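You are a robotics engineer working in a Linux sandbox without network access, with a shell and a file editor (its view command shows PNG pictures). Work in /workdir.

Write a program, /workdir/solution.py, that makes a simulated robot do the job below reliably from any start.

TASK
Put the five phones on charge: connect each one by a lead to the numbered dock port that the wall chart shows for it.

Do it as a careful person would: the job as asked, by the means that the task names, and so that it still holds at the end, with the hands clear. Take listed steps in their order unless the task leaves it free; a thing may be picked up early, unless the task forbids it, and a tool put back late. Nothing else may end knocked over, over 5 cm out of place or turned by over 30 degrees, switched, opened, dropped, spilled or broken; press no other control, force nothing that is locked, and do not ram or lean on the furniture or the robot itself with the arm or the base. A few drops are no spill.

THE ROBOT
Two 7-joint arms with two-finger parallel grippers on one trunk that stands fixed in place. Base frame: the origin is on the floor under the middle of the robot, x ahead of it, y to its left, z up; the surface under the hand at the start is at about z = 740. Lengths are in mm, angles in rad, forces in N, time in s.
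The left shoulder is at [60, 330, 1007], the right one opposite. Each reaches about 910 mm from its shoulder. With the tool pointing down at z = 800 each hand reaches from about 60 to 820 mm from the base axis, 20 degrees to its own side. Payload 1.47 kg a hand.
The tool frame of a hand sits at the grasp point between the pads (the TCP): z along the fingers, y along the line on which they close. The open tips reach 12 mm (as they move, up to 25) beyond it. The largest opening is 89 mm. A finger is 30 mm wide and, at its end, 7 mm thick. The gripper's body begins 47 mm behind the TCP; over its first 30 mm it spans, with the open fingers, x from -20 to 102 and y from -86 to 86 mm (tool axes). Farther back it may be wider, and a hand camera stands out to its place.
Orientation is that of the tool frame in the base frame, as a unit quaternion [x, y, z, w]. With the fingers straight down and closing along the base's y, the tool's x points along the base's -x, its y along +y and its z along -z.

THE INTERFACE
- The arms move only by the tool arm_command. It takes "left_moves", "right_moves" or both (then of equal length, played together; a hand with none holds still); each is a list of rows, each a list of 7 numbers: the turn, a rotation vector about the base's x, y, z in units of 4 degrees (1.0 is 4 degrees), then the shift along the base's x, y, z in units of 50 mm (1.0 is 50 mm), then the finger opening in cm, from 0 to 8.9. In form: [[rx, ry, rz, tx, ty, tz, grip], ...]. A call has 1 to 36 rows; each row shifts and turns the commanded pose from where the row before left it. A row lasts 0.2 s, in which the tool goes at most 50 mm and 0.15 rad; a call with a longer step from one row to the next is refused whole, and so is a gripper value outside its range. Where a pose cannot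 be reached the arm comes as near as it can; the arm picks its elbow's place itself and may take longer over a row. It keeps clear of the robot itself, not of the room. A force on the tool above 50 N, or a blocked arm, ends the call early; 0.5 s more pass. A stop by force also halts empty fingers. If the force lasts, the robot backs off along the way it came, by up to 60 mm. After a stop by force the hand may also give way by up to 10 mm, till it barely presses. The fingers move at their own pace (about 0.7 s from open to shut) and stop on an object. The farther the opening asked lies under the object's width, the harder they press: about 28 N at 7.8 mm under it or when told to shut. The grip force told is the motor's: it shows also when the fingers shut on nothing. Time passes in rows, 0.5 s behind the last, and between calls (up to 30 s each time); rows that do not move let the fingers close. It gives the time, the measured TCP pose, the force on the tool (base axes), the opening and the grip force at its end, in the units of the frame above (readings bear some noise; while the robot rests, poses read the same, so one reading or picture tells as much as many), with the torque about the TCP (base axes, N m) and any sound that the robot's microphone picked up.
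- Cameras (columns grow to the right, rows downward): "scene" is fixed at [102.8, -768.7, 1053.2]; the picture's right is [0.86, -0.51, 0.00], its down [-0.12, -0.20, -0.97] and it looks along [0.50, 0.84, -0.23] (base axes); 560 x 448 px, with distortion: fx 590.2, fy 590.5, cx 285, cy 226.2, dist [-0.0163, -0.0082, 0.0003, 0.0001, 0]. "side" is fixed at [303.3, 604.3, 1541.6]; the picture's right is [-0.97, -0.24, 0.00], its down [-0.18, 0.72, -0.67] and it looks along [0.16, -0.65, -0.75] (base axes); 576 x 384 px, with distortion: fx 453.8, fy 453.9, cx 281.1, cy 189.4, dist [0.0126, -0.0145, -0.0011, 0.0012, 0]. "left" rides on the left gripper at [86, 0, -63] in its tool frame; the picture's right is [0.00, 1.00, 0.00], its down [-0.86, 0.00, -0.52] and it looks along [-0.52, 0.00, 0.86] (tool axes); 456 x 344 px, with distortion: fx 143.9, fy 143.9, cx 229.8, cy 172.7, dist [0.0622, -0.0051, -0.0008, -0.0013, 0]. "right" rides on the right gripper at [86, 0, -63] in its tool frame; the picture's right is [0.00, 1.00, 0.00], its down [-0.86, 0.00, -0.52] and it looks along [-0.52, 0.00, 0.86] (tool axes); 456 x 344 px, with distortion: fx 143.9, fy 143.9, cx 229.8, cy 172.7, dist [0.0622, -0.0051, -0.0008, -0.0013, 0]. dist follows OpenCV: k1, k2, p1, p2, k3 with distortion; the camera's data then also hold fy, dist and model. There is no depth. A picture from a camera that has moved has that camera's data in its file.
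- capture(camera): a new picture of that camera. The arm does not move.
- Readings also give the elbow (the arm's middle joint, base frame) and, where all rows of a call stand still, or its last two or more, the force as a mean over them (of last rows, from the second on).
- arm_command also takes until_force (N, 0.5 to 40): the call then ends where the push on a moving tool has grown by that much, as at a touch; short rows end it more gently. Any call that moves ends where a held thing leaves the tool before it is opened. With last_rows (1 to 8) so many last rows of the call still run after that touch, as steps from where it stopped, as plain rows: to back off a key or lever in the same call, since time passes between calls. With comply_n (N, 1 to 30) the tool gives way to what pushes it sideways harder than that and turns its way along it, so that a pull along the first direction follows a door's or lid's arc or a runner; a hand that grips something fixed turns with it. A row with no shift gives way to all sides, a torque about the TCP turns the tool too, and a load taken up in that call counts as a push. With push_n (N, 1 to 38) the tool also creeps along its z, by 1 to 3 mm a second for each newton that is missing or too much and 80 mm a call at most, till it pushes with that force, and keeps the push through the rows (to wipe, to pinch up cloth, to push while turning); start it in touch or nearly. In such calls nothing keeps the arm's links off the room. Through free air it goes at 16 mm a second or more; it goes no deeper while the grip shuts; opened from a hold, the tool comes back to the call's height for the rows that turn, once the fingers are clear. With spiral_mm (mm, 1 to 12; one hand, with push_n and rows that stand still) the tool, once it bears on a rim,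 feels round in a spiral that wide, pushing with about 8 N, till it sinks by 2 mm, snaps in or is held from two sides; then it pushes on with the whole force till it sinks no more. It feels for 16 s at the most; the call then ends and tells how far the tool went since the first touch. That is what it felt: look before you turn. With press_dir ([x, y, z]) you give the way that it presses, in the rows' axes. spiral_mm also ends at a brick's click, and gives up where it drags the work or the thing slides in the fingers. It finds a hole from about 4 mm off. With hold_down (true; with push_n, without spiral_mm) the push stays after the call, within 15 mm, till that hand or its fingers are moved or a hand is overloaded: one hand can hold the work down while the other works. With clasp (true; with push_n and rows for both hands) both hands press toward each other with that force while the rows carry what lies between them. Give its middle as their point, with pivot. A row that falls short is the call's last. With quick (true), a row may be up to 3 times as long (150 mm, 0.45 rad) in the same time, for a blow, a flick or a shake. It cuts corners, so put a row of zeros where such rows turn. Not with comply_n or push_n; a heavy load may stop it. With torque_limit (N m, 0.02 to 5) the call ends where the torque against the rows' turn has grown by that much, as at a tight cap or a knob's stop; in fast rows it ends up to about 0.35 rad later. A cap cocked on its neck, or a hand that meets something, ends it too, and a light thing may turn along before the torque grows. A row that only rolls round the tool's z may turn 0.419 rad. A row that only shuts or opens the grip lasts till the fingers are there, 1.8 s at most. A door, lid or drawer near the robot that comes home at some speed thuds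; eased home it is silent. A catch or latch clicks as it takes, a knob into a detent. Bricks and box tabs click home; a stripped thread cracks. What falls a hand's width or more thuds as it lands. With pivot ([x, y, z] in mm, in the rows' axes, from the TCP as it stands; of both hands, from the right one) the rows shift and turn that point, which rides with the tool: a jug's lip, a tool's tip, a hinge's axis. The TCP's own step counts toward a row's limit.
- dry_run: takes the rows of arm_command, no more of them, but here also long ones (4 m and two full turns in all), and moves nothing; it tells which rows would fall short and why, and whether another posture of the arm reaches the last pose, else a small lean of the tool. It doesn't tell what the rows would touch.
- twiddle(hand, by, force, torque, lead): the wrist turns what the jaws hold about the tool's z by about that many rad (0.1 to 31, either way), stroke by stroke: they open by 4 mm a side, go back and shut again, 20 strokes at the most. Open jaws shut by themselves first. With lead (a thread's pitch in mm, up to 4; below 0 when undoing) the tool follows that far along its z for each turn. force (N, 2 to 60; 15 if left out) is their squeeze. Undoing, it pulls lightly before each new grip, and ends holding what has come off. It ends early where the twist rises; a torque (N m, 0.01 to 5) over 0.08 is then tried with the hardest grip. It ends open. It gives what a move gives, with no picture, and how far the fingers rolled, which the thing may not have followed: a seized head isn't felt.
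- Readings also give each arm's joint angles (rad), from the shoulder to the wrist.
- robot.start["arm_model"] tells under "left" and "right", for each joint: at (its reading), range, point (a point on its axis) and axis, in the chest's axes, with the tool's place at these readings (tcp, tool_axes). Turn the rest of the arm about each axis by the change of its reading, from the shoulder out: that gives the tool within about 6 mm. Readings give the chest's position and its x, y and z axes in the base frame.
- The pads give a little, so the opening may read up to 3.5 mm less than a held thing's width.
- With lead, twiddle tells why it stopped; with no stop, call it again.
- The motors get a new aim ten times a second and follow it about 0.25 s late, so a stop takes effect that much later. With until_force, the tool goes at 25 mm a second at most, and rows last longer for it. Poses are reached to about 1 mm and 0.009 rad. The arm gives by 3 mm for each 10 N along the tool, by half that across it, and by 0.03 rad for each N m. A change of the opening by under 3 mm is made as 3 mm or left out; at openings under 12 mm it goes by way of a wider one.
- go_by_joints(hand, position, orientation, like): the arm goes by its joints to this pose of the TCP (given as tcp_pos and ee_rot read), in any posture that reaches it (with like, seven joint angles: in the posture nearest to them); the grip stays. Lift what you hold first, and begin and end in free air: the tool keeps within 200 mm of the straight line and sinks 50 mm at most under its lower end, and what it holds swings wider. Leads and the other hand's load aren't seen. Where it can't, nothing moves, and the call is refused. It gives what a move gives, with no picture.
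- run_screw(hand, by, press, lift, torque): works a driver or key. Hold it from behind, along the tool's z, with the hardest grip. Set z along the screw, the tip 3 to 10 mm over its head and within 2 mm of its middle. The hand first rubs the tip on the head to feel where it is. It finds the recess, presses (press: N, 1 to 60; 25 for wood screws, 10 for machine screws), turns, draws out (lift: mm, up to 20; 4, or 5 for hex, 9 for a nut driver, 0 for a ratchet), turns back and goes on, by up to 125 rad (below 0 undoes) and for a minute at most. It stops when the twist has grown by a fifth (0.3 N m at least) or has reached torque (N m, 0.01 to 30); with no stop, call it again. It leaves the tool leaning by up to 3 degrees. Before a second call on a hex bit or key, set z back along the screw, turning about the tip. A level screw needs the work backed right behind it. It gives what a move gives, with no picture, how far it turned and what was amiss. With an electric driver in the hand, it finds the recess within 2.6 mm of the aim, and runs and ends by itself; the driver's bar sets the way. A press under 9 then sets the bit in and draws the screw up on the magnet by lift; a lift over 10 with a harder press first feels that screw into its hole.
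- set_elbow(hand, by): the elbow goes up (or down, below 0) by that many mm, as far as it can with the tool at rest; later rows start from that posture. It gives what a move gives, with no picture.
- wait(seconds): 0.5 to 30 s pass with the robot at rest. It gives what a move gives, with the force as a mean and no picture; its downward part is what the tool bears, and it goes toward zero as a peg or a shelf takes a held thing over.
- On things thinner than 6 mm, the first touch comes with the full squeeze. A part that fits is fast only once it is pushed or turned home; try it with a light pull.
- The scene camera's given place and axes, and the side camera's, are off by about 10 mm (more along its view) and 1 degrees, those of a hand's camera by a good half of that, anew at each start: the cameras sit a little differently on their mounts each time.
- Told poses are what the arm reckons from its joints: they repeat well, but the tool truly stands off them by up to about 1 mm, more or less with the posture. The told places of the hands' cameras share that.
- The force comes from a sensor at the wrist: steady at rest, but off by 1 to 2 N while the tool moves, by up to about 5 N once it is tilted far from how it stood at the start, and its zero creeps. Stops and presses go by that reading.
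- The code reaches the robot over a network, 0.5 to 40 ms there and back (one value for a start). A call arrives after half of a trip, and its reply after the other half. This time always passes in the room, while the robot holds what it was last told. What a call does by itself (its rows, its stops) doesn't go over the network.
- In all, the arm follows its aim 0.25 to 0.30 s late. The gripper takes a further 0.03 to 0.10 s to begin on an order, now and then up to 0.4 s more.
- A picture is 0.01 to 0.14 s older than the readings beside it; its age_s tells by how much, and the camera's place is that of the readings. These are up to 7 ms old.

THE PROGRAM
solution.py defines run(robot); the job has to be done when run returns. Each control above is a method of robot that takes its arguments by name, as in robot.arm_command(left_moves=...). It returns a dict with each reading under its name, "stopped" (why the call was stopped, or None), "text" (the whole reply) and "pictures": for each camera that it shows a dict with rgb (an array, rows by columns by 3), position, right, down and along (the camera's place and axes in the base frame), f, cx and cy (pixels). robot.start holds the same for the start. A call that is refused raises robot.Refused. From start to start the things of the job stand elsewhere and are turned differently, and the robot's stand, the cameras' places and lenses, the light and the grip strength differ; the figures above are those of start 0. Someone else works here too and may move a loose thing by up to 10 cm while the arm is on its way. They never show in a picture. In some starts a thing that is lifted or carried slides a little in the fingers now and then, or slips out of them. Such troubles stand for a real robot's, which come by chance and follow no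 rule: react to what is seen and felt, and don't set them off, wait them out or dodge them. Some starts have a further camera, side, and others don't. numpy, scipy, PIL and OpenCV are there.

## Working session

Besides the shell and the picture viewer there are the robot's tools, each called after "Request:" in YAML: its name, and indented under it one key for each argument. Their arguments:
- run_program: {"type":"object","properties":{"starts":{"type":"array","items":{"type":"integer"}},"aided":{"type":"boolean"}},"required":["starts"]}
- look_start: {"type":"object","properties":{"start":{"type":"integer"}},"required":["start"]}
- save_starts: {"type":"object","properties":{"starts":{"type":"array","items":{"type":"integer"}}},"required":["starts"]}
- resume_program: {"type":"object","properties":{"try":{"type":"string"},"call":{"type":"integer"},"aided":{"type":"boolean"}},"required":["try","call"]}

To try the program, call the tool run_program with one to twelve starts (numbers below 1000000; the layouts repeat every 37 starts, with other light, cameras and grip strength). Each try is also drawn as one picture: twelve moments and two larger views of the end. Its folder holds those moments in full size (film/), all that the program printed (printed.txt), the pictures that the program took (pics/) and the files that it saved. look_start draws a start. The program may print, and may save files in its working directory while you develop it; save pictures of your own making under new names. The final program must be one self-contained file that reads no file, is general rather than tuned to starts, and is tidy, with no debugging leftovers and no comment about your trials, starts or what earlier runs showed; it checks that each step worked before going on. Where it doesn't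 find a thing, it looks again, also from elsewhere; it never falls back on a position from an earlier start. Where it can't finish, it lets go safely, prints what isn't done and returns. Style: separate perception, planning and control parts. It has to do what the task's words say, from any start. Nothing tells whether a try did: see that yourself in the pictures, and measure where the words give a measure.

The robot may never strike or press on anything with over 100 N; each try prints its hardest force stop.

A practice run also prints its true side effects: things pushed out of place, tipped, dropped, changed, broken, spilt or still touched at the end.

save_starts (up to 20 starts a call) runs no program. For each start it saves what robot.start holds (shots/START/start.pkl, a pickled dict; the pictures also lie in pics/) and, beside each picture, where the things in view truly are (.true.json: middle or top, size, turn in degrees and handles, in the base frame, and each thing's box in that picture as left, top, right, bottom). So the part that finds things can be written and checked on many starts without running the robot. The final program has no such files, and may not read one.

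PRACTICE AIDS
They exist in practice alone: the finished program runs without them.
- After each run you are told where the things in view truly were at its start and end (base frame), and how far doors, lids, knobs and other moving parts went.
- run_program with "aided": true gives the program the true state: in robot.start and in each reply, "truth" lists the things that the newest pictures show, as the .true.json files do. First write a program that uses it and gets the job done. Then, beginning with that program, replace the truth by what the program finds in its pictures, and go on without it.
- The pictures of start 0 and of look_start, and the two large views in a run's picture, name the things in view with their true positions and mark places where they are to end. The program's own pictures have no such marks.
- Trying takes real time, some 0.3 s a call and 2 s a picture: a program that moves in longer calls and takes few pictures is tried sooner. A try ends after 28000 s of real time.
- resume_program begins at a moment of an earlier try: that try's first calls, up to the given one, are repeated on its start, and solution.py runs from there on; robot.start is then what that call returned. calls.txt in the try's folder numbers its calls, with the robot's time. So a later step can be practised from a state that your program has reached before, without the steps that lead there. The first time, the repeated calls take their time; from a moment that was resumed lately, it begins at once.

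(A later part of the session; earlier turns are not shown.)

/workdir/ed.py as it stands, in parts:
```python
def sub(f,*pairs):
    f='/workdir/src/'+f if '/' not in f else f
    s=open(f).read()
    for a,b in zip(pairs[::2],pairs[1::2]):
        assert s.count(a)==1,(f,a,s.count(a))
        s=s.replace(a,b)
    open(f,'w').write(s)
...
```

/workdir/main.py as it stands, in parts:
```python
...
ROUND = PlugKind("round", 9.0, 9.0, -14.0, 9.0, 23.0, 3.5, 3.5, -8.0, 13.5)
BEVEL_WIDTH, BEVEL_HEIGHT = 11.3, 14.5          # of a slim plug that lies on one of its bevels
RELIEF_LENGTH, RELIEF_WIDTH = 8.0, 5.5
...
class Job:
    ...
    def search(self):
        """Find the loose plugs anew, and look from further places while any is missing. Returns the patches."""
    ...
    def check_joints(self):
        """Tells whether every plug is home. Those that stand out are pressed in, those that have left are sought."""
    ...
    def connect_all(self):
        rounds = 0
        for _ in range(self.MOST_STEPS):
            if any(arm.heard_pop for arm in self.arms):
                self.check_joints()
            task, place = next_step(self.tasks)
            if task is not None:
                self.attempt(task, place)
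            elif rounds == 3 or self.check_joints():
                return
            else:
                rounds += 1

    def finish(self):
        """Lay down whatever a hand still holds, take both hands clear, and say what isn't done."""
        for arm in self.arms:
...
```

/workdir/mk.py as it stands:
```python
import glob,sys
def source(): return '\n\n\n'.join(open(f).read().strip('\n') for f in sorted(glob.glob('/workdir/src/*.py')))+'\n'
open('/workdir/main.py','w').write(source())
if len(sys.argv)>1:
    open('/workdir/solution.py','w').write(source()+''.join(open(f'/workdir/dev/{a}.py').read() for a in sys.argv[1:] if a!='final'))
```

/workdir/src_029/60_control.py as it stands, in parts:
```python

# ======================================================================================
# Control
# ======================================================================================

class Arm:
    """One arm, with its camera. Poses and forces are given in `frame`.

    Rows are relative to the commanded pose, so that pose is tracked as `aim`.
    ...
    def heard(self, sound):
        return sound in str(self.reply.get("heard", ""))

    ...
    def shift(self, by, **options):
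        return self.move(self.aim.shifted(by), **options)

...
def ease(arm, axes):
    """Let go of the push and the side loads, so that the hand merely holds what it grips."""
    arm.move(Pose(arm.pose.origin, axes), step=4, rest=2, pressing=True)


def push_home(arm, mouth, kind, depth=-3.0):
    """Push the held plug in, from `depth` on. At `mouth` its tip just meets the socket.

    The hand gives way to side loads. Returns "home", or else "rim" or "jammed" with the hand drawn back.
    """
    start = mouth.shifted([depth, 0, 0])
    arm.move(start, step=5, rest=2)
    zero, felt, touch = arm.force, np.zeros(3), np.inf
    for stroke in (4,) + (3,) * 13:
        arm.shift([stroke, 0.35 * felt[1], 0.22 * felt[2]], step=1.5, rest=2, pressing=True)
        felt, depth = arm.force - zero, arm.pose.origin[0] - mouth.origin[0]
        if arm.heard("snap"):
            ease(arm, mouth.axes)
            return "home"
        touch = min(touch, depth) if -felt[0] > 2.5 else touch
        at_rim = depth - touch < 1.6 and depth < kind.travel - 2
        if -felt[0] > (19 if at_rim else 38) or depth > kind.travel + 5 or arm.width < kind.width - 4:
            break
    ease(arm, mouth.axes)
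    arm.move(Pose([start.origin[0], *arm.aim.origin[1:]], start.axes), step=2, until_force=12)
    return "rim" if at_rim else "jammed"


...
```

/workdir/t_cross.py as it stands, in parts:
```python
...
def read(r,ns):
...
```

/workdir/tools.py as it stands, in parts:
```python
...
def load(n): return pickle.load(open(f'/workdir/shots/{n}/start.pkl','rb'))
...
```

```bash
cd /workdir && python mk.py final; grep "^cal" runs/036_start269/log.txt; sed -n '/^TASK/,$p' runs/036_start269/log.txt | grep -v "^   #\|^JOINT\|^STATE" | sed "s/black lead's slim plug into phone 1 from the left//" | cut -c1-160;  sed -n '/^GRIP/,$p' runs/036_start269/log.txt | head -18 | cut -c1-150
```

```text
cal [598.6 -60.  739.1] [-6.7 -5.  17.4  1.1 -0.5  0.2] 0.27
cal [596.7 -60.5 739.1] [-3.9  0.9  6.7  0.2 -0.4 -0.4] 0.17
TASK  None
INSPECT True [-75.4 274.7] 39  0.8 err [-1.1  1.4] -179 [739.0, 753.0]
GRIP  rest 1.1 width 11.3 crowding 0 run [0. 0.]
SEATED  (0, 0) [ 5.4 -0.7  0.7]
REAL 128 cpu 9
GRIP black lead's slim plug into phone 1 from the left rest 1.1 width 11.3 crowding 0 run [0. 0.]
   #79 arm l t1610 [562.9, 185.6, 801.5] [0.1, -0.0, 44.8] F [-1.6, 0.1, 1.1] w 11.3 q -2.1 
   #80 arm l t1612 [573.1, 185.3, 802.3] [0.1, -0.0, 44.8] F [-1.82, 0.15, 1.12] w 11.3 q -2.1 
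   #81 arm l t1613 [576.7, 184.4, 802.7] [0.2, -0.1, 44.9] F [-5.57, -0.07, 3.98] w 11.3 q -2.1 
   #82 arm l t1615 [577.4, 184.4, 803.1] [0.3, 0.2, 45.0] F [-9.16, 0.56, 3.62] w 11.3 q -2.1 
   #83 arm l t1616 [578.8, 184.7, 802.9] [0.4, 0.3, 45.0] F [-13.24, 0.26, 4.86] w 11.3 q -2.1 
   #84 arm l t1618 [580.1, 184.8, 803.1] [0.5, 0.5, 45.2] F [-17.06, 1.17, 4.62] w 11.3 q -2.1 
   #85 arm l t1619 [580.3, 184.7, 803.3] [0.6, 1.1, 45.2] F [-23.51, 1.09, 5.52] w 11.3 q -2.1 
   #86 arm l t1621 [582.7, 184.5, 803.5] [0.6, 1.4, 45.2] F [-25.26, 1.21, 4.26] w 11.3 q -2.1 heard: snap
   #87 arm l t1622 [582.1, 184.8, 803.1] [0.2, 0.2, 44.9] F [-5.18, 0.42, 1.74] w 11.3 q -2.1 
SEATED black lead's slim plug into phone 1 from the left (0, 0) [ 5.4 -0.7  0.7]
   #88 arm l t1624 [582.0, 184.7, 802.9] [0.3, -0.2, 44.9] F [-4.9, 0.43, 1.82] w 17.9 q -2.1 
   #89 arm l t1625 [581.9, 178.5, 808.7] [0.3, -0.2, 44.9] F [-4.7, 1.7, 0.1] w 17.9 q -2.1 
   #90 arm l t1627 [579.3, 143.2, 844.7] [0.3, -0.2, 44.9] F [-1.8, 0.3, 0.9] w 26.0 q -2.1 
   #91 arm l t1630 [651.6, 147.2, 848.4] [0.2, 11.7, 0.1] F [-0.5, -0.4, -0.6] w 26.0 q -2.6 
   #92 shot 28 left look_at_joint
JOINT purple wide [0.5 1.2] 0.0 0.76
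   #93 arm l t1633 [653.5, 96.4, 849.8] [0.2, 11.7, 0.1] F [-0.6, -0.5, -0.4] w 26.0 q -2.5 
```

```bash
cd /workdir && cat > e1.py <<'E'
from ed import *
sub('10_things.py','11.3, 14.5 ','11.3, 14.0 ')
sub('70_job.py','''            else:
                rounds += 1
''','''            else:
                rounds += 1
        self.check_joints()
''')
E
python e1.py && python mk.py final && python -c "import solution" && python tmp/lint.py && cmp main.py solution.py && cp -r src src_037
```

```text
unused ['_', '__iter__', '__matmul__', '__post_init__', '__str__', 'run']
1937 Counter({100: 48, 105: 45, 110: 31, 115: 21, 120: 2})
```

Request:
run_program:
  starts: [296,297,298,299,300,301,302,303,304,305,306,307]

```text
start 296: the program ran to its end; ended at 1146 s after 653 calls; force stops 0; side effects: none; picture: runs/037_start296/film.png
truly, at the start (base frame, mm): white charging lead middle [311.0, 241.0, 743.0]; wide white plug middle [423.0, 270.0, 744.0], turned -85.0 degrees; slim white plug middle [426.0, 218.0, 744.0], turned -97.0 degrees; black charging lead middle [311.0, 187.0, 743.0]; wide black plug middle [427.0, 170.0, 744.0], turned -106.0 degrees; slim black plug middle [407.0, 120.0, 744.0], turned -110.0 degrees; purple charging lead middle [302.0, 41.0, 742.0]; wide purple plug middle [419.0, 25.0, 744.0], turned -111.0 degrees; slim purple plug middle [399.0, -26.0, 744.0], turned -111.0 degrees; pink charging lead middle [334.0, -109.0, 742.0]; wide pink plug middle [447.0, -76.0, 744.0], turned -87.0 degrees; slim pink plug middle [450.0, -130.0, 744.0], turned -87.0 degrees; grey charging lead middle [267.0, -177.0, 742.0]; wide grey plug middle [383.0, -153.0, 744.0], turned -91.0 degrees; round grey plug middle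 [385.0, -207.0, 744.0], turned -91.0 degrees; yellow cased phone middle [560.0, -167.0, 789.0], turned -90.0 degrees
truly, at the end (base frame, mm): white charging lead middle [393.0, 174.0, 760.0]; wide white plug middle [484.0, 93.0, 760.0], turned -90.0 degrees; slim white plug middle [487.0, 249.0, 789.0], turned -89.0 degrees; black charging lead middle [414.0, 17.0, 762.0]; wide black plug middle [484.0, -114.0, 760.0], turned -91.0 degrees; slim black plug middle [488.0, 145.0, 789.0], turned -89.0 degrees; purple charging lead middle [378.0, 115.0, 757.0]; wide purple plug middle [484.0, 197.0, 760.0], turned -90.0 degrees; slim purple plug middle [488.0, 41.0, 789.0], turned -90.0 degrees; pink charging lead middle [392.0, -120.0, 757.0]; wide pink plug middle [484.0, -218.0, 760.0], turned -91.0 degrees; slim pink plug middle [488.0, -63.0, 789.0], turned -90.0 degrees; grey charging lead middle [384.0, -112.0, 754.0]; wide grey plug middle [483.0, -11.0, 760.0], turned -89.0 degrees; round grey plug middle [491.0, -167.0, 789.0], turned -90.0 degrees; swab tube middle [262.0, 483.0, 780.0], turned -90.0 degrees

start 297: the program ran to its end; ended at 804 s after 451 calls; force stops 0; side effects: none; picture: runs/037_start297/film.png
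truly, at the start (base frame, mm): white charging lead middle [323.0, 326.0, 742.0]; wide white plug middle [441.0, 325.0, 744.0], turned -103.0 degrees; slim white plug middle [428.0, 273.0, 744.0], turned -103.0 degrees; black charging lead middle [372.0, 242.0, 742.0]; wide black plug middle [492.0, 253.0, 744.0], turned -105.0 degrees; slim black plug middle [478.0, 200.0, 744.0], turned -105.0 degrees; purple charging lead middle [366.0, 115.0, 742.0]; wide purple plug middle [478.0, 150.0, 744.0], turned -86.0 degrees; slim purple plug middle [482.0, 97.0, 744.0], turned -86.0 degrees; pink charging lead middle [350.0, 20.0, 742.0]; wide pink plug middle [467.0, 35.0, 744.0], turned -96.0 degrees; slim pink plug middle [461.0, -19.0, 744.0], turned -96.0 degrees; grey charging lead middle [354.0, -87.0, 742.0]; wide grey plug middle [471.0, -104.0, 744.0], turned -112.0 degrees; round grey plug middle [454.0, -156.0, 744.0], turned -112.0 degrees; yellow cased phone middle [610.0, -67.0, 789.0], turned -90.0 degrees
truly, at the end (base frame, mm): white charging lead middle [442.0, 274.0, 759.0]; wide white plug middle [533.0, 193.0, 760.0], turned -90.0 degrees; slim white plug middle [537.0, 349.0, 789.0], turned -89.0 degrees; black charging lead middle [472.0, 111.0, 766.0]; wide black plug middle [534.0, -15.0, 760.0], turned -90.0 degrees; slim black plug middle [537.0, 244.0, 788.0], turned -87.0 degrees; purple charging lead middle [428.0, 215.0, 757.0]; wide purple plug middle [534.0, 297.0, 760.0], turned -90.0 degrees; slim purple plug middle [537.0, 141.0, 789.0], turned -91.0 degrees; pink charging lead middle [442.0, -20.0, 757.0]; wide pink plug middle [534.0, -119.0, 760.0], turned -91.0 degrees; slim pink plug middle [537.0, 36.0, 788.0], turned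 -89.0 degrees; grey charging lead middle [434.0, -12.0, 753.0]; wide grey plug middle [534.0, 89.0, 759.0], turned -90.0 degrees; round grey plug middle [541.0, -67.0, 789.0], turned -90.0 degrees; dust brush middle [312.0, 530.0, 784.0], turned -90.0 degrees

start 298: the program ran to its end; ended at 1290 s after 728 calls; force stops 0; side effects: none; picture: runs/037_start298/film.png
truly, at the start (base frame, mm): white charging lead middle [310.0, 102.0, 743.0]; wide white plug middle [422.0, 154.0, 744.0], turned -77.0 degrees; slim white plug middle [421.0, 99.0, 744.0], turned -81.0 degrees; black charging lead middle [272.0, 35.0, 743.0]; wide black plug middle [389.0, 37.0, 744.0], turned -100.0 degrees; slim black plug middle [379.0, -16.0, 744.0], turned -105.0 degrees; purple charging lead middle [336.0, -72.0, 743.0]; wide purple plug middle [444.0, -26.0, 744.0], turned -76.0 degrees; slim purple plug middle [453.0, -80.0, 744.0], turned -80.0 degrees; pink charging lead middle [273.0, -130.0, 743.0]; wide pink plug middle [382.0, -155.0, 745.0], turned -124.0 degrees; slim pink plug middle [367.0, -210.0, 744.0], turned -117.0 degrees; grey charging lead middle [257.0, -275.0, 742.0]; wide grey plug middle [375.0, -263.0, 744.0], turned -97.0 degrees; round grey plug middle [372.0, -317.0, 744.0], turned -97.0 degrees; yellow cased phone middle [560.0, -267.0, 789.0], turned -90.0 degrees
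truly, at the end (base frame, mm): white charging lead middle [393.0, 74.0, 760.0]; wide white plug middle [484.0, -7.0, 760.0], turned -90.0 degrees; slim white plug middle [488.0, 149.0, 789.0], turned -90.0 degrees; black charging lead middle [415.0, -83.0, 764.0]; wide black plug middle [484.0, -215.0, 760.0], turned -90.0 degrees; slim black plug middle [488.0, 45.0, 789.0], turned -89.0 degrees; purple charging lead middle [377.0, 15.0, 757.0]; wide purple plug middle [484.0, 97.0, 760.0], turned -89.0 degrees; slim purple plug middle [487.0, -58.0, 789.0], turned -92.0 degrees; pink charging lead middle [392.0, -219.0, 757.0]; wide pink plug middle [483.0, -318.0, 760.0], turned -91.0 degrees; slim pink plug middle [488.0, -163.0, 789.0], turned -90.0 degrees; grey charging lead middle [384.0, -212.0, 753.0]; wide grey plug middle [484.0, -111.0, 759.0], turned -89.0 degrees; round grey plug middle [492.0, -267.0, 789.0], turned -90.0 degrees; white caddy middle [447.0, 367.0, 753.0], turned -90.0 degrees

start 299: the program ran to its end; ended at 1063 s after 605 calls; force stops 0; side effects: none; picture: runs/037_start299/film.png
truly, at the start (base frame, mm): white charging lead middle [298.0, 220.0, 743.0]; wide white plug middle [378.0, 293.0, 744.0], turned -66.0 degrees; slim white plug middle [421.0, 250.0, 744.0], turned -69.0 degrees; black charging lead middle [287.0, 164.0, 743.0]; wide black plug middle [403.0, 143.0, 744.0], turned -109.0 degrees; slim black plug middle [382.0, 94.0, 744.0], turned -116.0 degrees; purple charging lead middle [334.0, -29.0, 742.0]; wide purple plug middle [440.0, 23.0, 744.0], turned -77.0 degrees; slim purple plug middle [451.0, -30.0, 744.0], turned -77.0 degrees; pink charging lead middle [330.0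, -133.0, 742.0]; wide pink plug middle [434.0, -77.0, 744.0], turned -75.0 degrees; slim pink plug middle [448.0, -129.0, 744.0], turned -75.0 degrees; grey charging lead middle [321.0, -250.0, 742.0]; wide grey plug middle [420.0, -187.0, 744.0], turned -71.0 degrees; round grey plug middle [442.0, -237.0, 744.0], turned -71.0 degrees; yellow cased phone middle [560.0, -167.0, 789.0], turned -90.0 degrees
truly, at the end (base frame, mm): white charging lead middle [393.0, 174.0, 760.0]; wide white plug middle [484.0, 93.0, 760.0], turned -90.0 degrees; slim white plug middle [488.0, 249.0, 789.0], turned -90.0 degrees; black charging lead middle [412.0, 16.0, 762.0]; wide black plug middle [484.0, -115.0, 760.0], turned -91.0 degrees; slim black plug middle [487.0, 144.0, 788.0], turned -87.0 degrees; purple charging lead middle [378.0, 114.0, 757.0]; wide purple plug middle [484.0, 197.0, 760.0], turned -90.0 degrees; slim purple plug middle [488.0, 41.0, 789.0], turned -90.0 degrees; pink charging lead middle [391.0, -121.0, 758.0]; wide pink plug middle [484.0, -219.0, 760.0], turned -92.0 degrees; slim pink plug middle [487.0, -63.0, 788.0], turned -91.0 degrees; grey charging lead middle [384.0, -112.0, 754.0]; wide grey plug middle [484.0, -11.0, 760.0], turned -90.0 degrees; round grey plug middle [492.0, -167.0, 789.0], turned -90.0 degrees; swab tube middle [262.0, 483.0, 780.0], turned -90.0 degrees

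start 300: the program ran to its end; ended at 784 s after 446 calls; force stops 0; side effects: none; picture: runs/037_start300/film.png
truly, at the start (base frame, mm): white charging lead middle [374.0, 327.0, 742.0]; wide white plug middle [496.0, 331.0, 744.0], turned -123.0 degrees; slim white plug middle [467.0, 286.0, 744.0], turned -123.0 degrees; black charging lead middle [362.0, 182.0, 742.0]; wide black plug middle [478.0, 203.0, 744.0], turned -93.0 degrees; slim black plug middle [475.0, 149.0, 744.0], turned -93.0 degrees; purple charging lead middle [382.0, 40.0, 742.0]; wide purple plug middle [493.0, 78.0, 744.0], turned -84.0 degrees; slim purple plug middle [499.0, 25.0, 744.0], turned -84.0 degrees; pink charging lead middle [394.0, -64.0, 742.0]; wide pink plug middle [507.0, -29.0, 744.0], turned -86.0 degrees; slim pink plug middle [511.0, -83.0, 744.0], turned -86.0 degrees; grey charging lead middle [353.0, -181.0, 742.0]; wide grey plug middle [459.0, -130.0, 744.0], turned -78.0 degrees; round grey plug middle [474.0, -182.0, 744.0], turned -78.0 degrees; screen spray middle [312.0, 367.0, 793.0], turned -90.0 degrees
truly, at the end (base frame, mm): white charging lead middle [447.0, 230.0, 761.0]; wide white plug middle [534.0, 143.0, 760.0], turned -90.0 degrees; slim white plug middle [538.0, 299.0, 788.0], turned -89.0 degrees; black charging lead middle [464.0, 67.0, 763.0]; wide black plug middle [534.0, -64.0, 760.0], turned -91.0 degrees; slim black plug middle [538.0, 195.0, 789.0], turned -90.0 degrees; purple charging lead middle [427.0, 166.0, 757.0]; wide purple plug middle [534.0, 247.0, 760.0], turned -90.0 degrees; slim purple plug middle [537.0, 92.0, 789.0], turned -91.0 degrees; pink charging lead middle [441.0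, -71.0, 758.0]; wide pink plug middle [534.0, -168.0, 760.0], turned -91.0 degrees; slim pink plug middle [537.0, -13.0, 788.0], turned -90.0 degrees; grey charging lead middle [435.0, -63.0, 754.0]; wide grey plug middle [534.0, 39.0, 760.0], turned -90.0 degrees; round grey plug middle [541.0, -117.0, 789.0], turned -90.0 degrees; swab tube middle [312.0, 533.0, 780.0], turned -90.0 degrees

start 301: the program ran to its end; ended at 1138 s after 649 calls; force stops 0; side effects: none; picture: runs/037_start301/film.png
truly, at the start (base frame, mm): white charging lead middle [362.0, 184.0, 743.0]; wide white plug middle [447.0, 263.0, 744.0], turned -61.0 degrees; slim white plug middle [476.0, 217.0, 744.0], turned -61.0 degrees; black charging lead middle [325.0, 125.0, 743.0]; wide black plug middle [444.0, 118.0, 744.0], turned -104.0 degrees; slim black plug middle [426.0, 68.0, 744.0], turned -109.0 degrees; purple charging lead middle [381.0, 7.0, 742.0]; wide purple plug middle [485.0, 63.0, 744.0], turned -75.0 degrees; slim purple plug middle [499.0, 11.0, 744.0], turned -75.0 degrees; pink charging lead middle [364.0, -124.0, 742.0]; wide pink plug middle [468.0, -68.0, 744.0], turned -75.0 degrees; slim pink plug middle [482.0, -120.0, 744.0], turned -75.0 degrees; grey charging lead middle [355.0, -269.0, 742.0]; wide grey plug middle [458.0, -212.0, 744.0], turned -74.0 degrees; round grey plug middle [477.0, -263.0, 744.0], turned -74.0 degrees; red cased phone middle [632.0, 145.0, 789.0], turned -90.0 degrees
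truly, at the end (base frame, mm): white charging lead middle [442.0, 174.0, 760.0]; wide white plug middle [534.0, 93.0, 760.0], turned -90.0 degrees; slim white plug middle [537.0, 249.0, 789.0], turned -89.0 degrees; black charging lead middle [463.0, 17.0, 762.0]; wide black plug middle [534.0, -115.0, 759.0], turned -91.0 degrees; slim black plug middle [538.0, 145.0, 789.0], turned -89.0 degrees; purple charging lead middle [427.0, 116.0, 757.0]; wide purple plug middle [534.0, 197.0, 760.0], turned -90.0 degrees; slim purple plug middle [536.0, 42.0, 788.0], turned -92.0 degrees; pink charging lead middle [442.0, -121.0, 758.0]; wide pink plug middle [534.0, -218.0, 760.0], turned -91.0 degrees; slim pink plug middle [538.0, -63.0, 789.0], turned -90.0 degrees; grey charging lead middle [434.0, -111.0, 754.0]; wide grey plug middle [534.0, -11.0, 760.0], turned -89.0 degrees; round grey plug middle [541.0, -167.0, 789.0], turned -90.0 degrees; swab tube middle [312.0, 483.0, 780.0], turned -90.0 degrees

start 302: the program ran to its end; ended at 1104 s after 640 calls; force stops 0; side effects: none; picture: runs/037_start302/film.png
truly, at the start (base frame, mm): white charging lead middle [308.0, 212.0, 742.0]; wide white plug middle [420.0, 248.0, 744.0], turned -86.0 degrees; slim white plug middle [424.0, 194.0, 744.0], turned -86.0 degrees; black charging lead middle [273.0, 111.0, 742.0]; wide black plug middle [389.0, 132.0, 744.0], turned -93.0 degrees; slim black plug middle [386.0, 78.0, 744.0], turned -93.0 degrees; purple charging lead middle [324.0, 50.0, 742.0]; wide purple plug middle [446.0, 57.0, 744.0], turned -114.0 degrees; slim purple plug middle [425.0, 7.0, 744.0], turned -114.0 degrees; pink charging lead middle [277.0,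 -140.0, 743.0]; wide pink plug middle [386.0, -79.0, 744.0], turned -69.0 degrees; slim pink plug middle [386.0, -134.0, 744.0], turned -70.0 degrees; grey charging lead middle [252.0, -208.0, 743.0]; wide grey plug middle [363.0, -180.0, 744.0], turned -92.0 degrees; round grey plug middle [373.0, -234.0, 744.0], turned -90.0 degrees; red cased phone middle [582.0, 145.0, 789.0], turned -90.0 degrees
truly, at the end (base frame, mm): white charging lead middle [393.0, 173.0, 759.0]; wide white plug middle [484.0, 93.0, 759.0], turned -90.0 degrees; slim white plug middle [488.0, 249.0, 789.0], turned -90.0 degrees; black charging lead middle [416.0, 16.0, 764.0]; wide black plug middle [484.0, -115.0, 760.0], turned -91.0 degrees; slim black plug middle [488.0, 145.0, 789.0], turned -89.0 degrees; purple charging lead middle [380.0, 104.0, 757.0]; wide purple plug middle [484.0, 197.0, 760.0], turned -90.0 degrees; slim purple plug middle [488.0, 42.0, 789.0], turned -90.0 degrees; pink charging lead middle [396.0, -141.0, 757.0]; wide pink plug middle [484.0, -219.0, 760.0], turned -91.0 degrees; slim pink plug middle [488.0, -63.0, 789.0], turned -90.0 degrees; grey charging lead middle [378.0, -92.0, 756.0]; wide grey plug middle [484.0, -11.0, 760.0], turned -89.0 degrees; round grey plug middle [491.0, -167.0, 789.0], turned -90.0 degrees; swab tube middle [262.0, 483.0, 780.0], turned -90.0 degrees

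start 303: the program ran to its end; ended at 856 s after 478 calls; force stops 0; side effects: none; picture: runs/037_start303/film.png
truly, at the start (base frame, mm): white charging lead middle [325.0, 239.0, 742.0]; wide white plug middle [439.0, 267.0, 744.0], turned -89.0 degrees; slim white plug middle [439.0, 213.0, 744.0], turned -89.0 degrees; black charging lead middle [308.0, 100.0, 742.0]; wide black plug middle [411.0, 156.0, 744.0], turned -75.0 degrees; slim black plug middle [425.0, 104.0, 744.0], turned -75.0 degrees; purple charging lead middle [335.0, -2.0, 743.0]; wide purple plug middle [446.0, 23.0, 744.0], turned -84.0 degrees; slim purple plug middle [451.0, -3.0, 744.0], turned -83.0 degrees; pink charging lead middle [333.0, -69.0, 742.0]; wide pink plug middle [450.0, -67.0, 744.0], turned -96.0 degrees; slim pink plug middle [440.0, -119.0, 744.0], turned -102.0 degrees; grey charging lead middle [324.0, -151.0, 742.0]; wide grey plug middle [436.0, -188.0, 744.0], turned -121.0 degrees; round grey plug middle [411.0, -236.0, 744.0], turned -121.0 degrees; yellow cased phone middle [560.0, -167.0, 789.0], turned -90.0 degrees
truly, at the end (base frame, mm): white charging lead middle [393.0, 174.0, 760.0]; wide white plug middle [483.0, 93.0, 760.0], turned -90.0 degrees; slim white plug middle [488.0, 249.0, 789.0], turned -90.0 degrees; black charging lead middle [413.0, 17.0, 763.0]; wide black plug middle [484.0, -115.0, 760.0], turned -90.0 degrees; slim black plug middle [488.0, 145.0, 789.0], turned -89.0 degrees; purple charging lead middle [377.0, 115.0, 757.0]; wide purple plug middle [484.0, 197.0, 760.0], turned -89.0 degrees; slim purple plug middle [487.0, 41.0, 789.0], turned -92.0 degrees; pink charging lead middle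 [392.0, -121.0, 758.0]; wide pink plug middle [484.0, -218.0, 760.0], turned -91.0 degrees; slim pink plug middle [488.0, -63.0, 789.0], turned -90.0 degrees; grey charging lead middle [384.0, -113.0, 754.0]; wide grey plug middle [483.0, -12.0, 760.0], turned -87.0 degrees; round grey plug middle [491.0, -167.0, 789.0], turned -90.0 degrees; white caddy middle [447.0, 467.0, 753.0], turned -90.0 degrees

start 304: the program ran to its end; ended at 1033 s after 577 calls; force stops 0; side effects: none; picture: runs/037_start304/film.png
truly, at the start (base frame, mm): white charging lead middle [353.0, 249.0, 742.0]; wide white plug middle [463.0, 290.0, 744.0], turned -83.0 degrees; slim white plug middle [470.0, 236.0, 744.0], turned -83.0 degrees; black charging lead middle [387.0, 121.0, 742.0]; wide black plug middle [485.0, 185.0, 744.0], turned -70.0 degrees; slim black plug middle [504.0, 135.0, 744.0], turned -70.0 degrees; purple charging lead middle [360.0, 26.0, 743.0]; wide purple plug middle [472.0, 74.0, 744.0], turned -76.0 degrees; slim purple plug middle [470.0, 28.0, 744.0], turned -77.0 degrees; pink charging lead middle [329.0, -37.0, 743.0]; wide pink plug middle [442.0, -22.0, 744.0], turned -96.0 degrees; slim pink plug middle [445.0, -72.0, 744.0], turned -94.0 degrees; grey charging lead middle [358.0, -123.0, 742.0]; wide grey plug middle [475.0, -131.0, 744.0], turned -107.0 degrees; round grey plug middle [463.0, -184.0, 744.0], turned -107.0 degrees; screen spray middle [312.0, 367.0, 793.0], turned -90.0 degrees
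truly, at the end (base frame, mm): white charging lead middle [442.0, 224.0, 760.0]; wide white plug middle [534.0, 143.0, 760.0], turned -90.0 degrees; slim white plug middle [538.0, 299.0, 789.0], turned -89.0 degrees; black charging lead middle [463.0, 67.0, 763.0]; wide black plug middle [534.0, -65.0, 759.0], turned -91.0 degrees; slim black plug middle [538.0, 195.0, 789.0], turned -89.0 degrees; purple charging lead middle [428.0, 165.0, 757.0]; wide purple plug middle [534.0, 247.0, 760.0], turned -90.0 degrees; slim purple plug middle [538.0, 91.0, 789.0], turned -90.0 degrees; pink charging lead middle [442.0, -69.0, 758.0]; wide pink plug middle [534.0, -168.0, 760.0], turned -92.0 degrees; slim pink plug middle [538.0, -13.0, 789.0], turned -90.0 degrees; grey charging lead middle [434.0, -60.0, 754.0]; wide grey plug middle [534.0, 39.0, 760.0], turned -89.0 degrees; round grey plug middle [541.0, -117.0, 789.0], turned -90.0 degrees; swab tube middle [312.0, 533.0, 780.0], turned -90.0 degrees

start 305: the program ran to its end; ended at 786 s after 442 calls; force stops 0; side effects: none; picture: runs/037_start305/film.png
truly, at the start (base frame, mm): white charging lead middle [415.0, 230.0, 742.0]; wide white plug middle [531.0, 250.0, 744.0], turned -93.0 degrees; slim white plug middle [528.0, 196.0, 744.0], turned -93.0 degrees; black charging lead middle [381.0, 137.0, 742.0]; wide black plug middle [496.0, 117.0, 744.0], turned -113.0 degrees; slim black plug middle [475.0, 67.0, 744.0], turned -113.0 degrees; purple charging lead middle [436.0, 29.0, 742.0]; wide purple plug middle [554.0, 26.0, 744.0], turned -105.0 degrees; slim purple plug middle [540.0, -26.0, 744.0], turned -105.0 degrees; pink charging lead middle [382.0,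 -63.0, 742.0]; wide pink plug middle [499.0, -78.0, 744.0], turned -111.0 degrees; slim pink plug middle [480.0, -129.0, 744.0], turned -111.0 degrees; grey charging lead middle [369.0, -263.0, 742.0]; wide grey plug middle [457.0, -184.0, 744.0], turned -61.0 degrees; round grey plug middle [486.0, -230.0, 744.0], turned -61.0 degrees; screen spray middle [362.0, 317.0, 793.0], turned -90.0 degrees
truly, at the end (base frame, mm): white charging lead middle [492.0, 174.0, 760.0]; wide white plug middle [584.0, 93.0, 760.0], turned -90.0 degrees; slim white plug middle [587.0, 249.0, 789.0], turned -89.0 degrees; black charging lead middle [513.0, 18.0, 762.0]; wide black plug middle [583.0, -114.0, 759.0], turned -92.0 degrees; slim black plug middle [588.0, 145.0, 789.0], turned -89.0 degrees; purple charging lead middle [477.0, 115.0, 757.0]; wide purple plug middle [584.0, 197.0, 760.0], turned -90.0 degrees; slim purple plug middle [587.0, 42.0, 788.0], turned -91.0 degrees; pink charging lead middle [492.0, -120.0, 758.0]; wide pink plug middle [584.0, -219.0, 760.0], turned -90.0 degrees; slim pink plug middle [588.0, -63.0, 789.0], turned -90.0 degrees; grey charging lead middle [484.0, -111.0, 754.0]; wide grey plug middle [584.0, -11.0, 760.0], turned -89.0 degrees; round grey plug middle [590.0, -167.0, 789.0], turned -90.0 degrees; swab tube middle [362.0, 483.0, 780.0], turned -90.0 degrees

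start 306: the program ran to its end; ended at 2226 s after 1232 calls; force stops 0; side effects: none; picture: runs/037_start306/film.png
truly, at the start (base frame, mm): white charging lead middle [348.0, 118.0, 743.0]; wide white plug middle [463.0, 141.0, 745.0], turned -91.0 degrees; slim white plug middle [461.0, 92.0, 744.0], turned -91.0 degrees; black charging lead middle [416.0, 121.0, 743.0]; wide black plug middle [530.0, 96.0, 744.0], turned -113.0 degrees; slim black plug middle [508.0, 46.0, 744.0], turned -115.0 degrees; purple charging lead middle [436.0, -43.0, 743.0]; wide purple plug middle [536.0, -15.0, 744.0], turned -68.0 degrees; slim purple plug middle [556.0, -65.0, 744.0], turned -68.0 degrees; pink charging lead middle [367.0, -84.0, 742.0]; wide pink plug middle [473.0, -31.0, 744.0], turned -77.0 degrees; slim pink plug middle [485.0, -84.0, 744.0], turned -77.0 degrees; grey charging lead middle [371.0, -303.0, 742.0]; wide grey plug middle [445.0, -212.0, 744.0], turned -53.0 degrees; round grey plug middle [482.0, -253.0, 744.0], turned -53.0 degrees; screen spray middle [362.0, 267.0, 793.0], turned -90.0 degrees
truly, at the end (base frame, mm): white charging lead middle [496.0, 122.0, 759.0]; wide white plug middle [584.0, 43.0, 760.0], turned -90.0 degrees; slim white plug middle [587.0, 199.0, 789.0], turned -89.0 degrees; black charging lead middle [519.0, -34.0, 759.0]; wide black plug middle [584.0, -165.0, 760.0], turned -90.0 degrees; slim black plug middle [588.0, 95.0, 789.0], turned -90.0 degrees; purple charging lead middle [484.0, 53.0, 756.0]; wide purple plug middle [584.0, 147.0, 760.0], turned -89.0 degrees; slim purple plug middle [588.0, -9.0, 789.0], turned -89.0 degrees; pink charging lead middle [492.0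, -171.0, 757.0]; wide pink plug middle [584.0, -268.0, 760.0], turned -91.0 degrees; slim pink plug middle [587.0, -113.0, 788.0], turned -89.0 degrees; grey charging lead middle [484.0, -160.0, 753.0]; wide grey plug middle [584.0, -61.0, 760.0], turned -89.0 degrees; round grey plug middle [592.0, -217.0, 789.0], turned -90.0 degrees; swab tube middle [362.0, 433.0, 780.0], turned -90.0 degrees

start 307: the program ran to its end; ended at 838 s after 471 calls; force stops 0; side effects: none; picture: runs/037_start307/film.png
truly, at the start (base frame, mm): white charging lead middle [265.0, 270.0, 742.0]; wide white plug middle [385.0, 271.0, 744.0], turned -108.0 degrees; slim white plug middle [368.0, 220.0, 744.0], turned -108.0 degrees; black charging lead middle [317.0, 95.0, 742.0]; wide black plug middle [426.0, 138.0, 744.0], turned -82.0 degrees; slim black plug middle [435.0, 85.0, 744.0], turned -82.0 degrees; purple charging lead middle [322.0, 20.0, 742.0]; wide purple plug middle [439.0, 31.0, 744.0], turned -98.0 degrees; slim purple plug middle [431.0, -23.0, 744.0], turned -98.0 degrees; pink charging lead middle [333.0, -140.0, 742.0]; wide pink plug middle [430.0, -74.0, 744.0], turned -69.0 degrees; slim pink plug middle [450.0, -124.0, 744.0], turned -69.0 degrees; grey charging lead middle [319.0, -271.0, 742.0]; wide grey plug middle [425.0, -219.0, 744.0], turned -77.0 degrees; round grey plug middle [441.0, -271.0, 744.0], turned -77.0 degrees; yellow cased phone middle [560.0, -167.0, 789.0], turned -90.0 degrees
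truly, at the end (base frame, mm): white charging lead middle [392.0, 174.0, 760.0]; wide white plug middle [484.0, 93.0, 760.0], turned -90.0 degrees; slim white plug middle [486.0, 249.0, 789.0], turned -89.0 degrees; black charging lead middle [414.0, 17.0, 763.0]; wide black plug middle [484.0, -115.0, 760.0], turned -91.0 degrees; slim black plug middle [488.0, 145.0, 789.0], turned -89.0 degrees; purple charging lead middle [378.0, 115.0, 757.0]; wide purple plug middle [484.0, 197.0, 759.0], turned -89.0 degrees; slim purple plug middle [488.0, 41.0, 789.0], turned -90.0 degrees; pink charging lead middle [391.0, -122.0, 758.0]; wide pink plug middle [484.0, -219.0, 760.0], turned -91.0 degrees; slim pink plug middle [487.0, -63.0, 788.0], turned -90.0 degrees; grey charging lead middle [385.0, -113.0, 754.0]; wide grey plug middle [484.0, -11.0, 760.0], turned -89.0 degrees; round grey plug middle [492.0, -167.0, 789.0], turned -90.0 degrees; white caddy middle [447.0, 467.0, 753.0], turned -90.0 degrees
```

```bash
cd /workdir && cat > t_depth.py <<'E'
import glob,pickle,sys,collections,numpy as np
H=collections.Counter(); PH=collections.Counter()
for d in sorted(sum((glob.glob('runs/'+a) for a in sys.argv[1:]),[])):
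    hist=collections.defaultdict(list); T={}
    for f in sorted(glob.glob(d+'/shot_*.pkl')):
        s=pickle.load(open(f,'rb')); n=int(f.split('shot_')[1][:3])
        for t in s['truth'] or []: T[t['name']]=t
        for t in s['truth'] or []:
            if t['name'].startswith(('slim','round')) and t['centre'][2]>785:
                ph=[p for k,p in T.items() if 'phone' in k and abs(p['centre'][1]-t['centre'][1])<8]
                if ph:
                    v=((t['centre'][0]+2)%50-2+450,(ph[0]['centre'][0]-t['centre'][0]),t['foot_top_z'][1]-t['foot_top_z'][0],t['yaw'],ph[0]['name'][:3])
                    if not hist[t['name']] or hist[t['name']][-1][1][:2]!=v[:2]: hist[t['name']].append((n,v))
    for k,h in hist.items():
        H[k[:5],h[-1][1][4],h[-1][1][0],h[-1][1][1]]+=1
        if k.startswith('slim') and min(v[0] for n,v in h)<=486: print(d,k,h)
for k in sorted(H): print(k,H[k])
E
python t_depth.py '027*' '028*' '029*'
```

```text
runs/027_start174 slim pink plug [(42, (487.0, 95.0, 8.0, -90.0, 'gre')), (54, (486.0, 96.0, 9.0, -94.0, 'gre'))]
runs/029_start247 slim white plug [(51, (486.0, 97.0, 8.0, -90.0, 'blu'))]
('round', 'yel', 490.0, 71.0) 5
('round', 'yel', 491.0, 70.0) 15
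('round', 'yel', 492.0, 69.0) 16
('slim ', 'blu', 486.0, 97.0) 1
('slim ', 'blu', 487.0, 95.0) 6
('slim ', 'blu', 487.0, 96.0) 3
('slim ', 'blu', 488.0, 94.0) 9
('slim ', 'blu', 488.0, 95.0) 17
('slim ', 'gre', 486.0, 96.0) 1
('slim ', 'gre', 487.0, 95.0) 3
('slim ', 'gre', 487.0, 96.0) 2
('slim ', 'gre', 488.0, 94.0) 1
('slim ', 'gre', 488.0, 95.0) 29
('slim ', 'ora', 487.0, 95.0) 4
('slim ', 'ora', 487.0, 96.0) 6
('slim ', 'ora', 488.0, 94.0) 1
('slim ', 'ora', 488.0, 95.0) 25
('slim ', 'red', 487.0, 95.0) 2
('slim ', 'red', 487.0, 96.0) 6
('slim ', 'red', 488.0, 94.0) 2
('slim ', 'red', 488.0, 95.0) 26
```

```bash
cd /workdir && grep -B7 -A4 "SEATED white lead's slim" runs/029_start247/log.txt | cut -c1-150; grep -B6 -A3 "SEATED pink lead's slim" runs/027_start174/log.txt | cut -c1-150; cat > t_depth2.py <<'E'
import glob,pickle,sys,re,collections,numpy as np
rows=[]
for d in sorted(sum((glob.glob('runs/'+a) for a in sys.argv[1:]),[])):
    L=open(d+'/log.txt').read().split('\n'); shots=sorted(glob.glob(d+'/shot_*.pkl')); n=0; S={}
    for f in shots: S[int(f.split('shot_')[1][:3])]={t['name']:t for t in pickle.load(open(f,'rb'))['truth'] or []}
    for i,l in enumerate(L):
        m=re.search(r'shot (\d+)',l)
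        if m: n=int(m[1])
        m=re.match(r"SEATED (\w+) lead's (\w+) plug",l)
        if m:
            name=f'{m[2]} {m[1]} plug'; xs=[(S[k][name]['centre'][0]+25)%50-25 for k in S if k>n and name in S[k]]
            F=lambda l:float(re.search(r'F \[([-\d.]+)',l)[1])
            if xs: rows.append((m[2],F(L[i-3]),F(L[i-2]),F(L[i-1]),xs[0],xs[-1]))
for kind in ('slim','wide','round'):
    R=np.array([r[1:] for r in rows if r[0]==kind])
    for x in np.unique(R[:,3]):
        Q=R[R[:,3]==x]; print(kind,'first x',x,len(Q),'F before/at snap/eased',Q[:,:3].mean(0).round(1),'sd',Q[:,:3].std(0).round(1),'last',collections.Counter(Q[:,4].tolist()))
E
python t_depth2.py '027*' '028*' '029*'
```

```text
   #404 arm l t704 [462.0, 198.5, 811.0] [0.0, -0.1, 0.0] F [-0.3, 0.1, -0.5] w 12.5 q -2.0 
   #405 arm l t706 [473.0, 198.6, 810.7] [0.0, -0.1, 0.0] F [-0.07, 0.02, -0.57] w 12.5 q -2.0 
   #406 arm l t708 [476.4, 198.8, 811.4] [0.0, 0.0, 0.1] F [-1.77, -0.15, 0.07] w 12.5 q -2.0 
   #407 arm l t709 [477.3, 198.3, 811.4] [0.0, 0.1, 0.1] F [-5.29, 1.07, 0.84] w 12.5 q -2.0 
   #408 arm l t710 [478.6, 198.2, 811.4] [-0.2, 0.3, 0.1] F [-9.35, 0.86, 1.81] w 12.5 q -2.0 
   #409 arm l t712 [481.2, 198.6, 811.6] [-0.2, 0.5, 0.1] F [-8.58, 0.68, 0.4] w 12.5 q -2.0 heard: snap
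   #410 arm l t713 [481.0, 198.5, 811.5] [0.0, -0.1, 0.0] F [-0.82, 0.03, -0.98] w 12.5 q -2.0 
SEATED white lead's slim plug into phone 1 from the left (0, 0) [ 5.2 -0.2  0.1]
   #411 arm l t714 [481.0, 198.5, 811.5] [0.0, -0.1, 0.0] F [-0.16, 0.03, -0.55] w 18.3 q -2.0 
   #412 arm l t715 [481.0, 198.4, 820.0] [0.0, -0.1, 0.0] F [-0.1, 0.2, -0.7] w 18.3 q -2.0 
   #413 arm l t717 [477.8, 198.3, 844.2] [0.0, -0.2, 0.0] F [-0.2, -0.1, -0.5] w 26.4 q -2.0 
   #414 arm l t718 [552.3, 198.6, 849.3] [0.0, 11.9, 0.1] F [-0.4, 0.2, -0.5] w 26.4 q -2.2 
   #219 arm r t401 [477.1, -162.9, 811.8] [0.1, 0.1, 0.0] F [-2.86, -0.54, 1.74] w 12.6 q -2.0 
   #220 arm r t403 [478.2, -162.7, 811.7] [0.2, 0.3, 0.0] F [-6.61, -0.88, 2.86] w 12.6 q -2.0 
   #221 arm r t404 [478.7, -162.6, 812.0] [0.3, 0.5, -0.2] F [-11.53, -2.57, 4.78] w 12.6 q -2.0 
   #222 arm r t406 [478.9, -162.8, 812.2] [0.5, 0.9, -0.1] F [-15.23, -1.08, 3.9] w 12.6 q -2.0 
   #223 arm r t407 [482.7, -163.0, 812.0] [0.3, 1.0, -0.3] F [-14.47, -0.59, 1.52] w 12.6 q -2.0 heard: snap
   #224 arm r t409 [482.8, -162.7, 811.6] [0.0, 0.0, -0.2] F [1.03, -0.43, 0.04] w 12.6 q -2.0 
SEATED pink lead's slim plug into phone 4 from the left (0, 0) [5.9 0.4 0.1]
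   #225 arm r t410 [482.4, -163.4, 811.7] [0.0, 0.0, -0.2] F [0.34, -0.27, 0.5] w 18.5 q -2.0 
   #226 arm r t412 [480.2, -163.7, 844.7] [0.0, 0.0, -0.2] F [0.2, -0.4, 0.3] w 18.5 q -2.0 
STATE whS -73,260,0 | whW -72,311,4 | blS -73,50,0 | blW -72,105,4 | puS -71,155,26<bl | puW -119,210,42<bl | piW -72,-2,16 WRONG(array([-65.4,   2. ,
slim first x -14.0 1 F before/at snap/eased [-9.4 -8.6 -0.8] sd [0. 0. 0.] last Counter({-14.0: 1})
slim first x -13.0 36 F before/at snap/eased [-11.2 -11.3  -0.5] sd [2.5 2.5 1.3] last Counter({-13.0: 32, -12.0: 3, -14.0: 1})
slim first x -12.0 107 F before/at snap/eased [-14.  -12.8  -1.3] sd [3.  2.6 0.9] last Counter({-12.0: 107})
wide first x -18.0 1 F before/at snap/eased [-12.4 -13.8   0.5] sd [0. 0. 0.] last Counter({-18.0: 1})
wide first x -17.0 39 F before/at snap/eased [-10.9  -9.9  -1.2] sd [2.7 1.6 3.5] last Counter({-17.0: 39})
wide first x -16.0 140 F before/at snap/eased [-13.4 -12.3  -1. ] sd [3.2 2.4 1.8] last Counter({-16.0: 140})
round first x -10.0 5 F before/at snap/eased [-12.2 -11.9  -1.4] sd [1.  0.7 0.3] last Counter({-10.0: 5})
round first x -9.0 15 F before/at snap/eased [-15.6 -13.3  -1.3] sd [3.4 3.  1.1] last Counter({-9.0: 15})
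round first x -8.0 16 F before/at snap/eased [-13.8 -13.6  -1.7] sd [3.7 2.2 0.9] last Counter({-8.0: 16})
```

```bash
cd /workdir && cat > e1.py <<'E'
from ed import *
sub('60_control.py','''        if arm.heard("snap"):
            ease(arm, mouth.axes)
''','''        if arm.heard("snap"):
            further = np.clip((SEATING_FORCE + felt[0]) / ARM_STIFFNESS, 0, 7)  # it clicks just short of the bottom
            arm.shift([further, 0, 0], step=1.5, rest=2, pressing=True)
            ease(arm, mouth.axes)
''','''# ======================================================================================

class Arm:''','''# ======================================================================================

ARM_STIFFNESS = 1.9         # N for each mm that a level push is commanded beyond a stop
SEATING_FORCE = 30.0


class Arm:''')
E
python e1.py && python mk.py final && python -c "import solution" && python tmp/lint.py && cp -r src src_038
```

```text
unused ['_', '__iter__', '__matmul__', '__post_init__', '__str__', 'run']
1943 Counter({100: 48, 105: 45, 110: 31, 115: 22, 120: 2})
```

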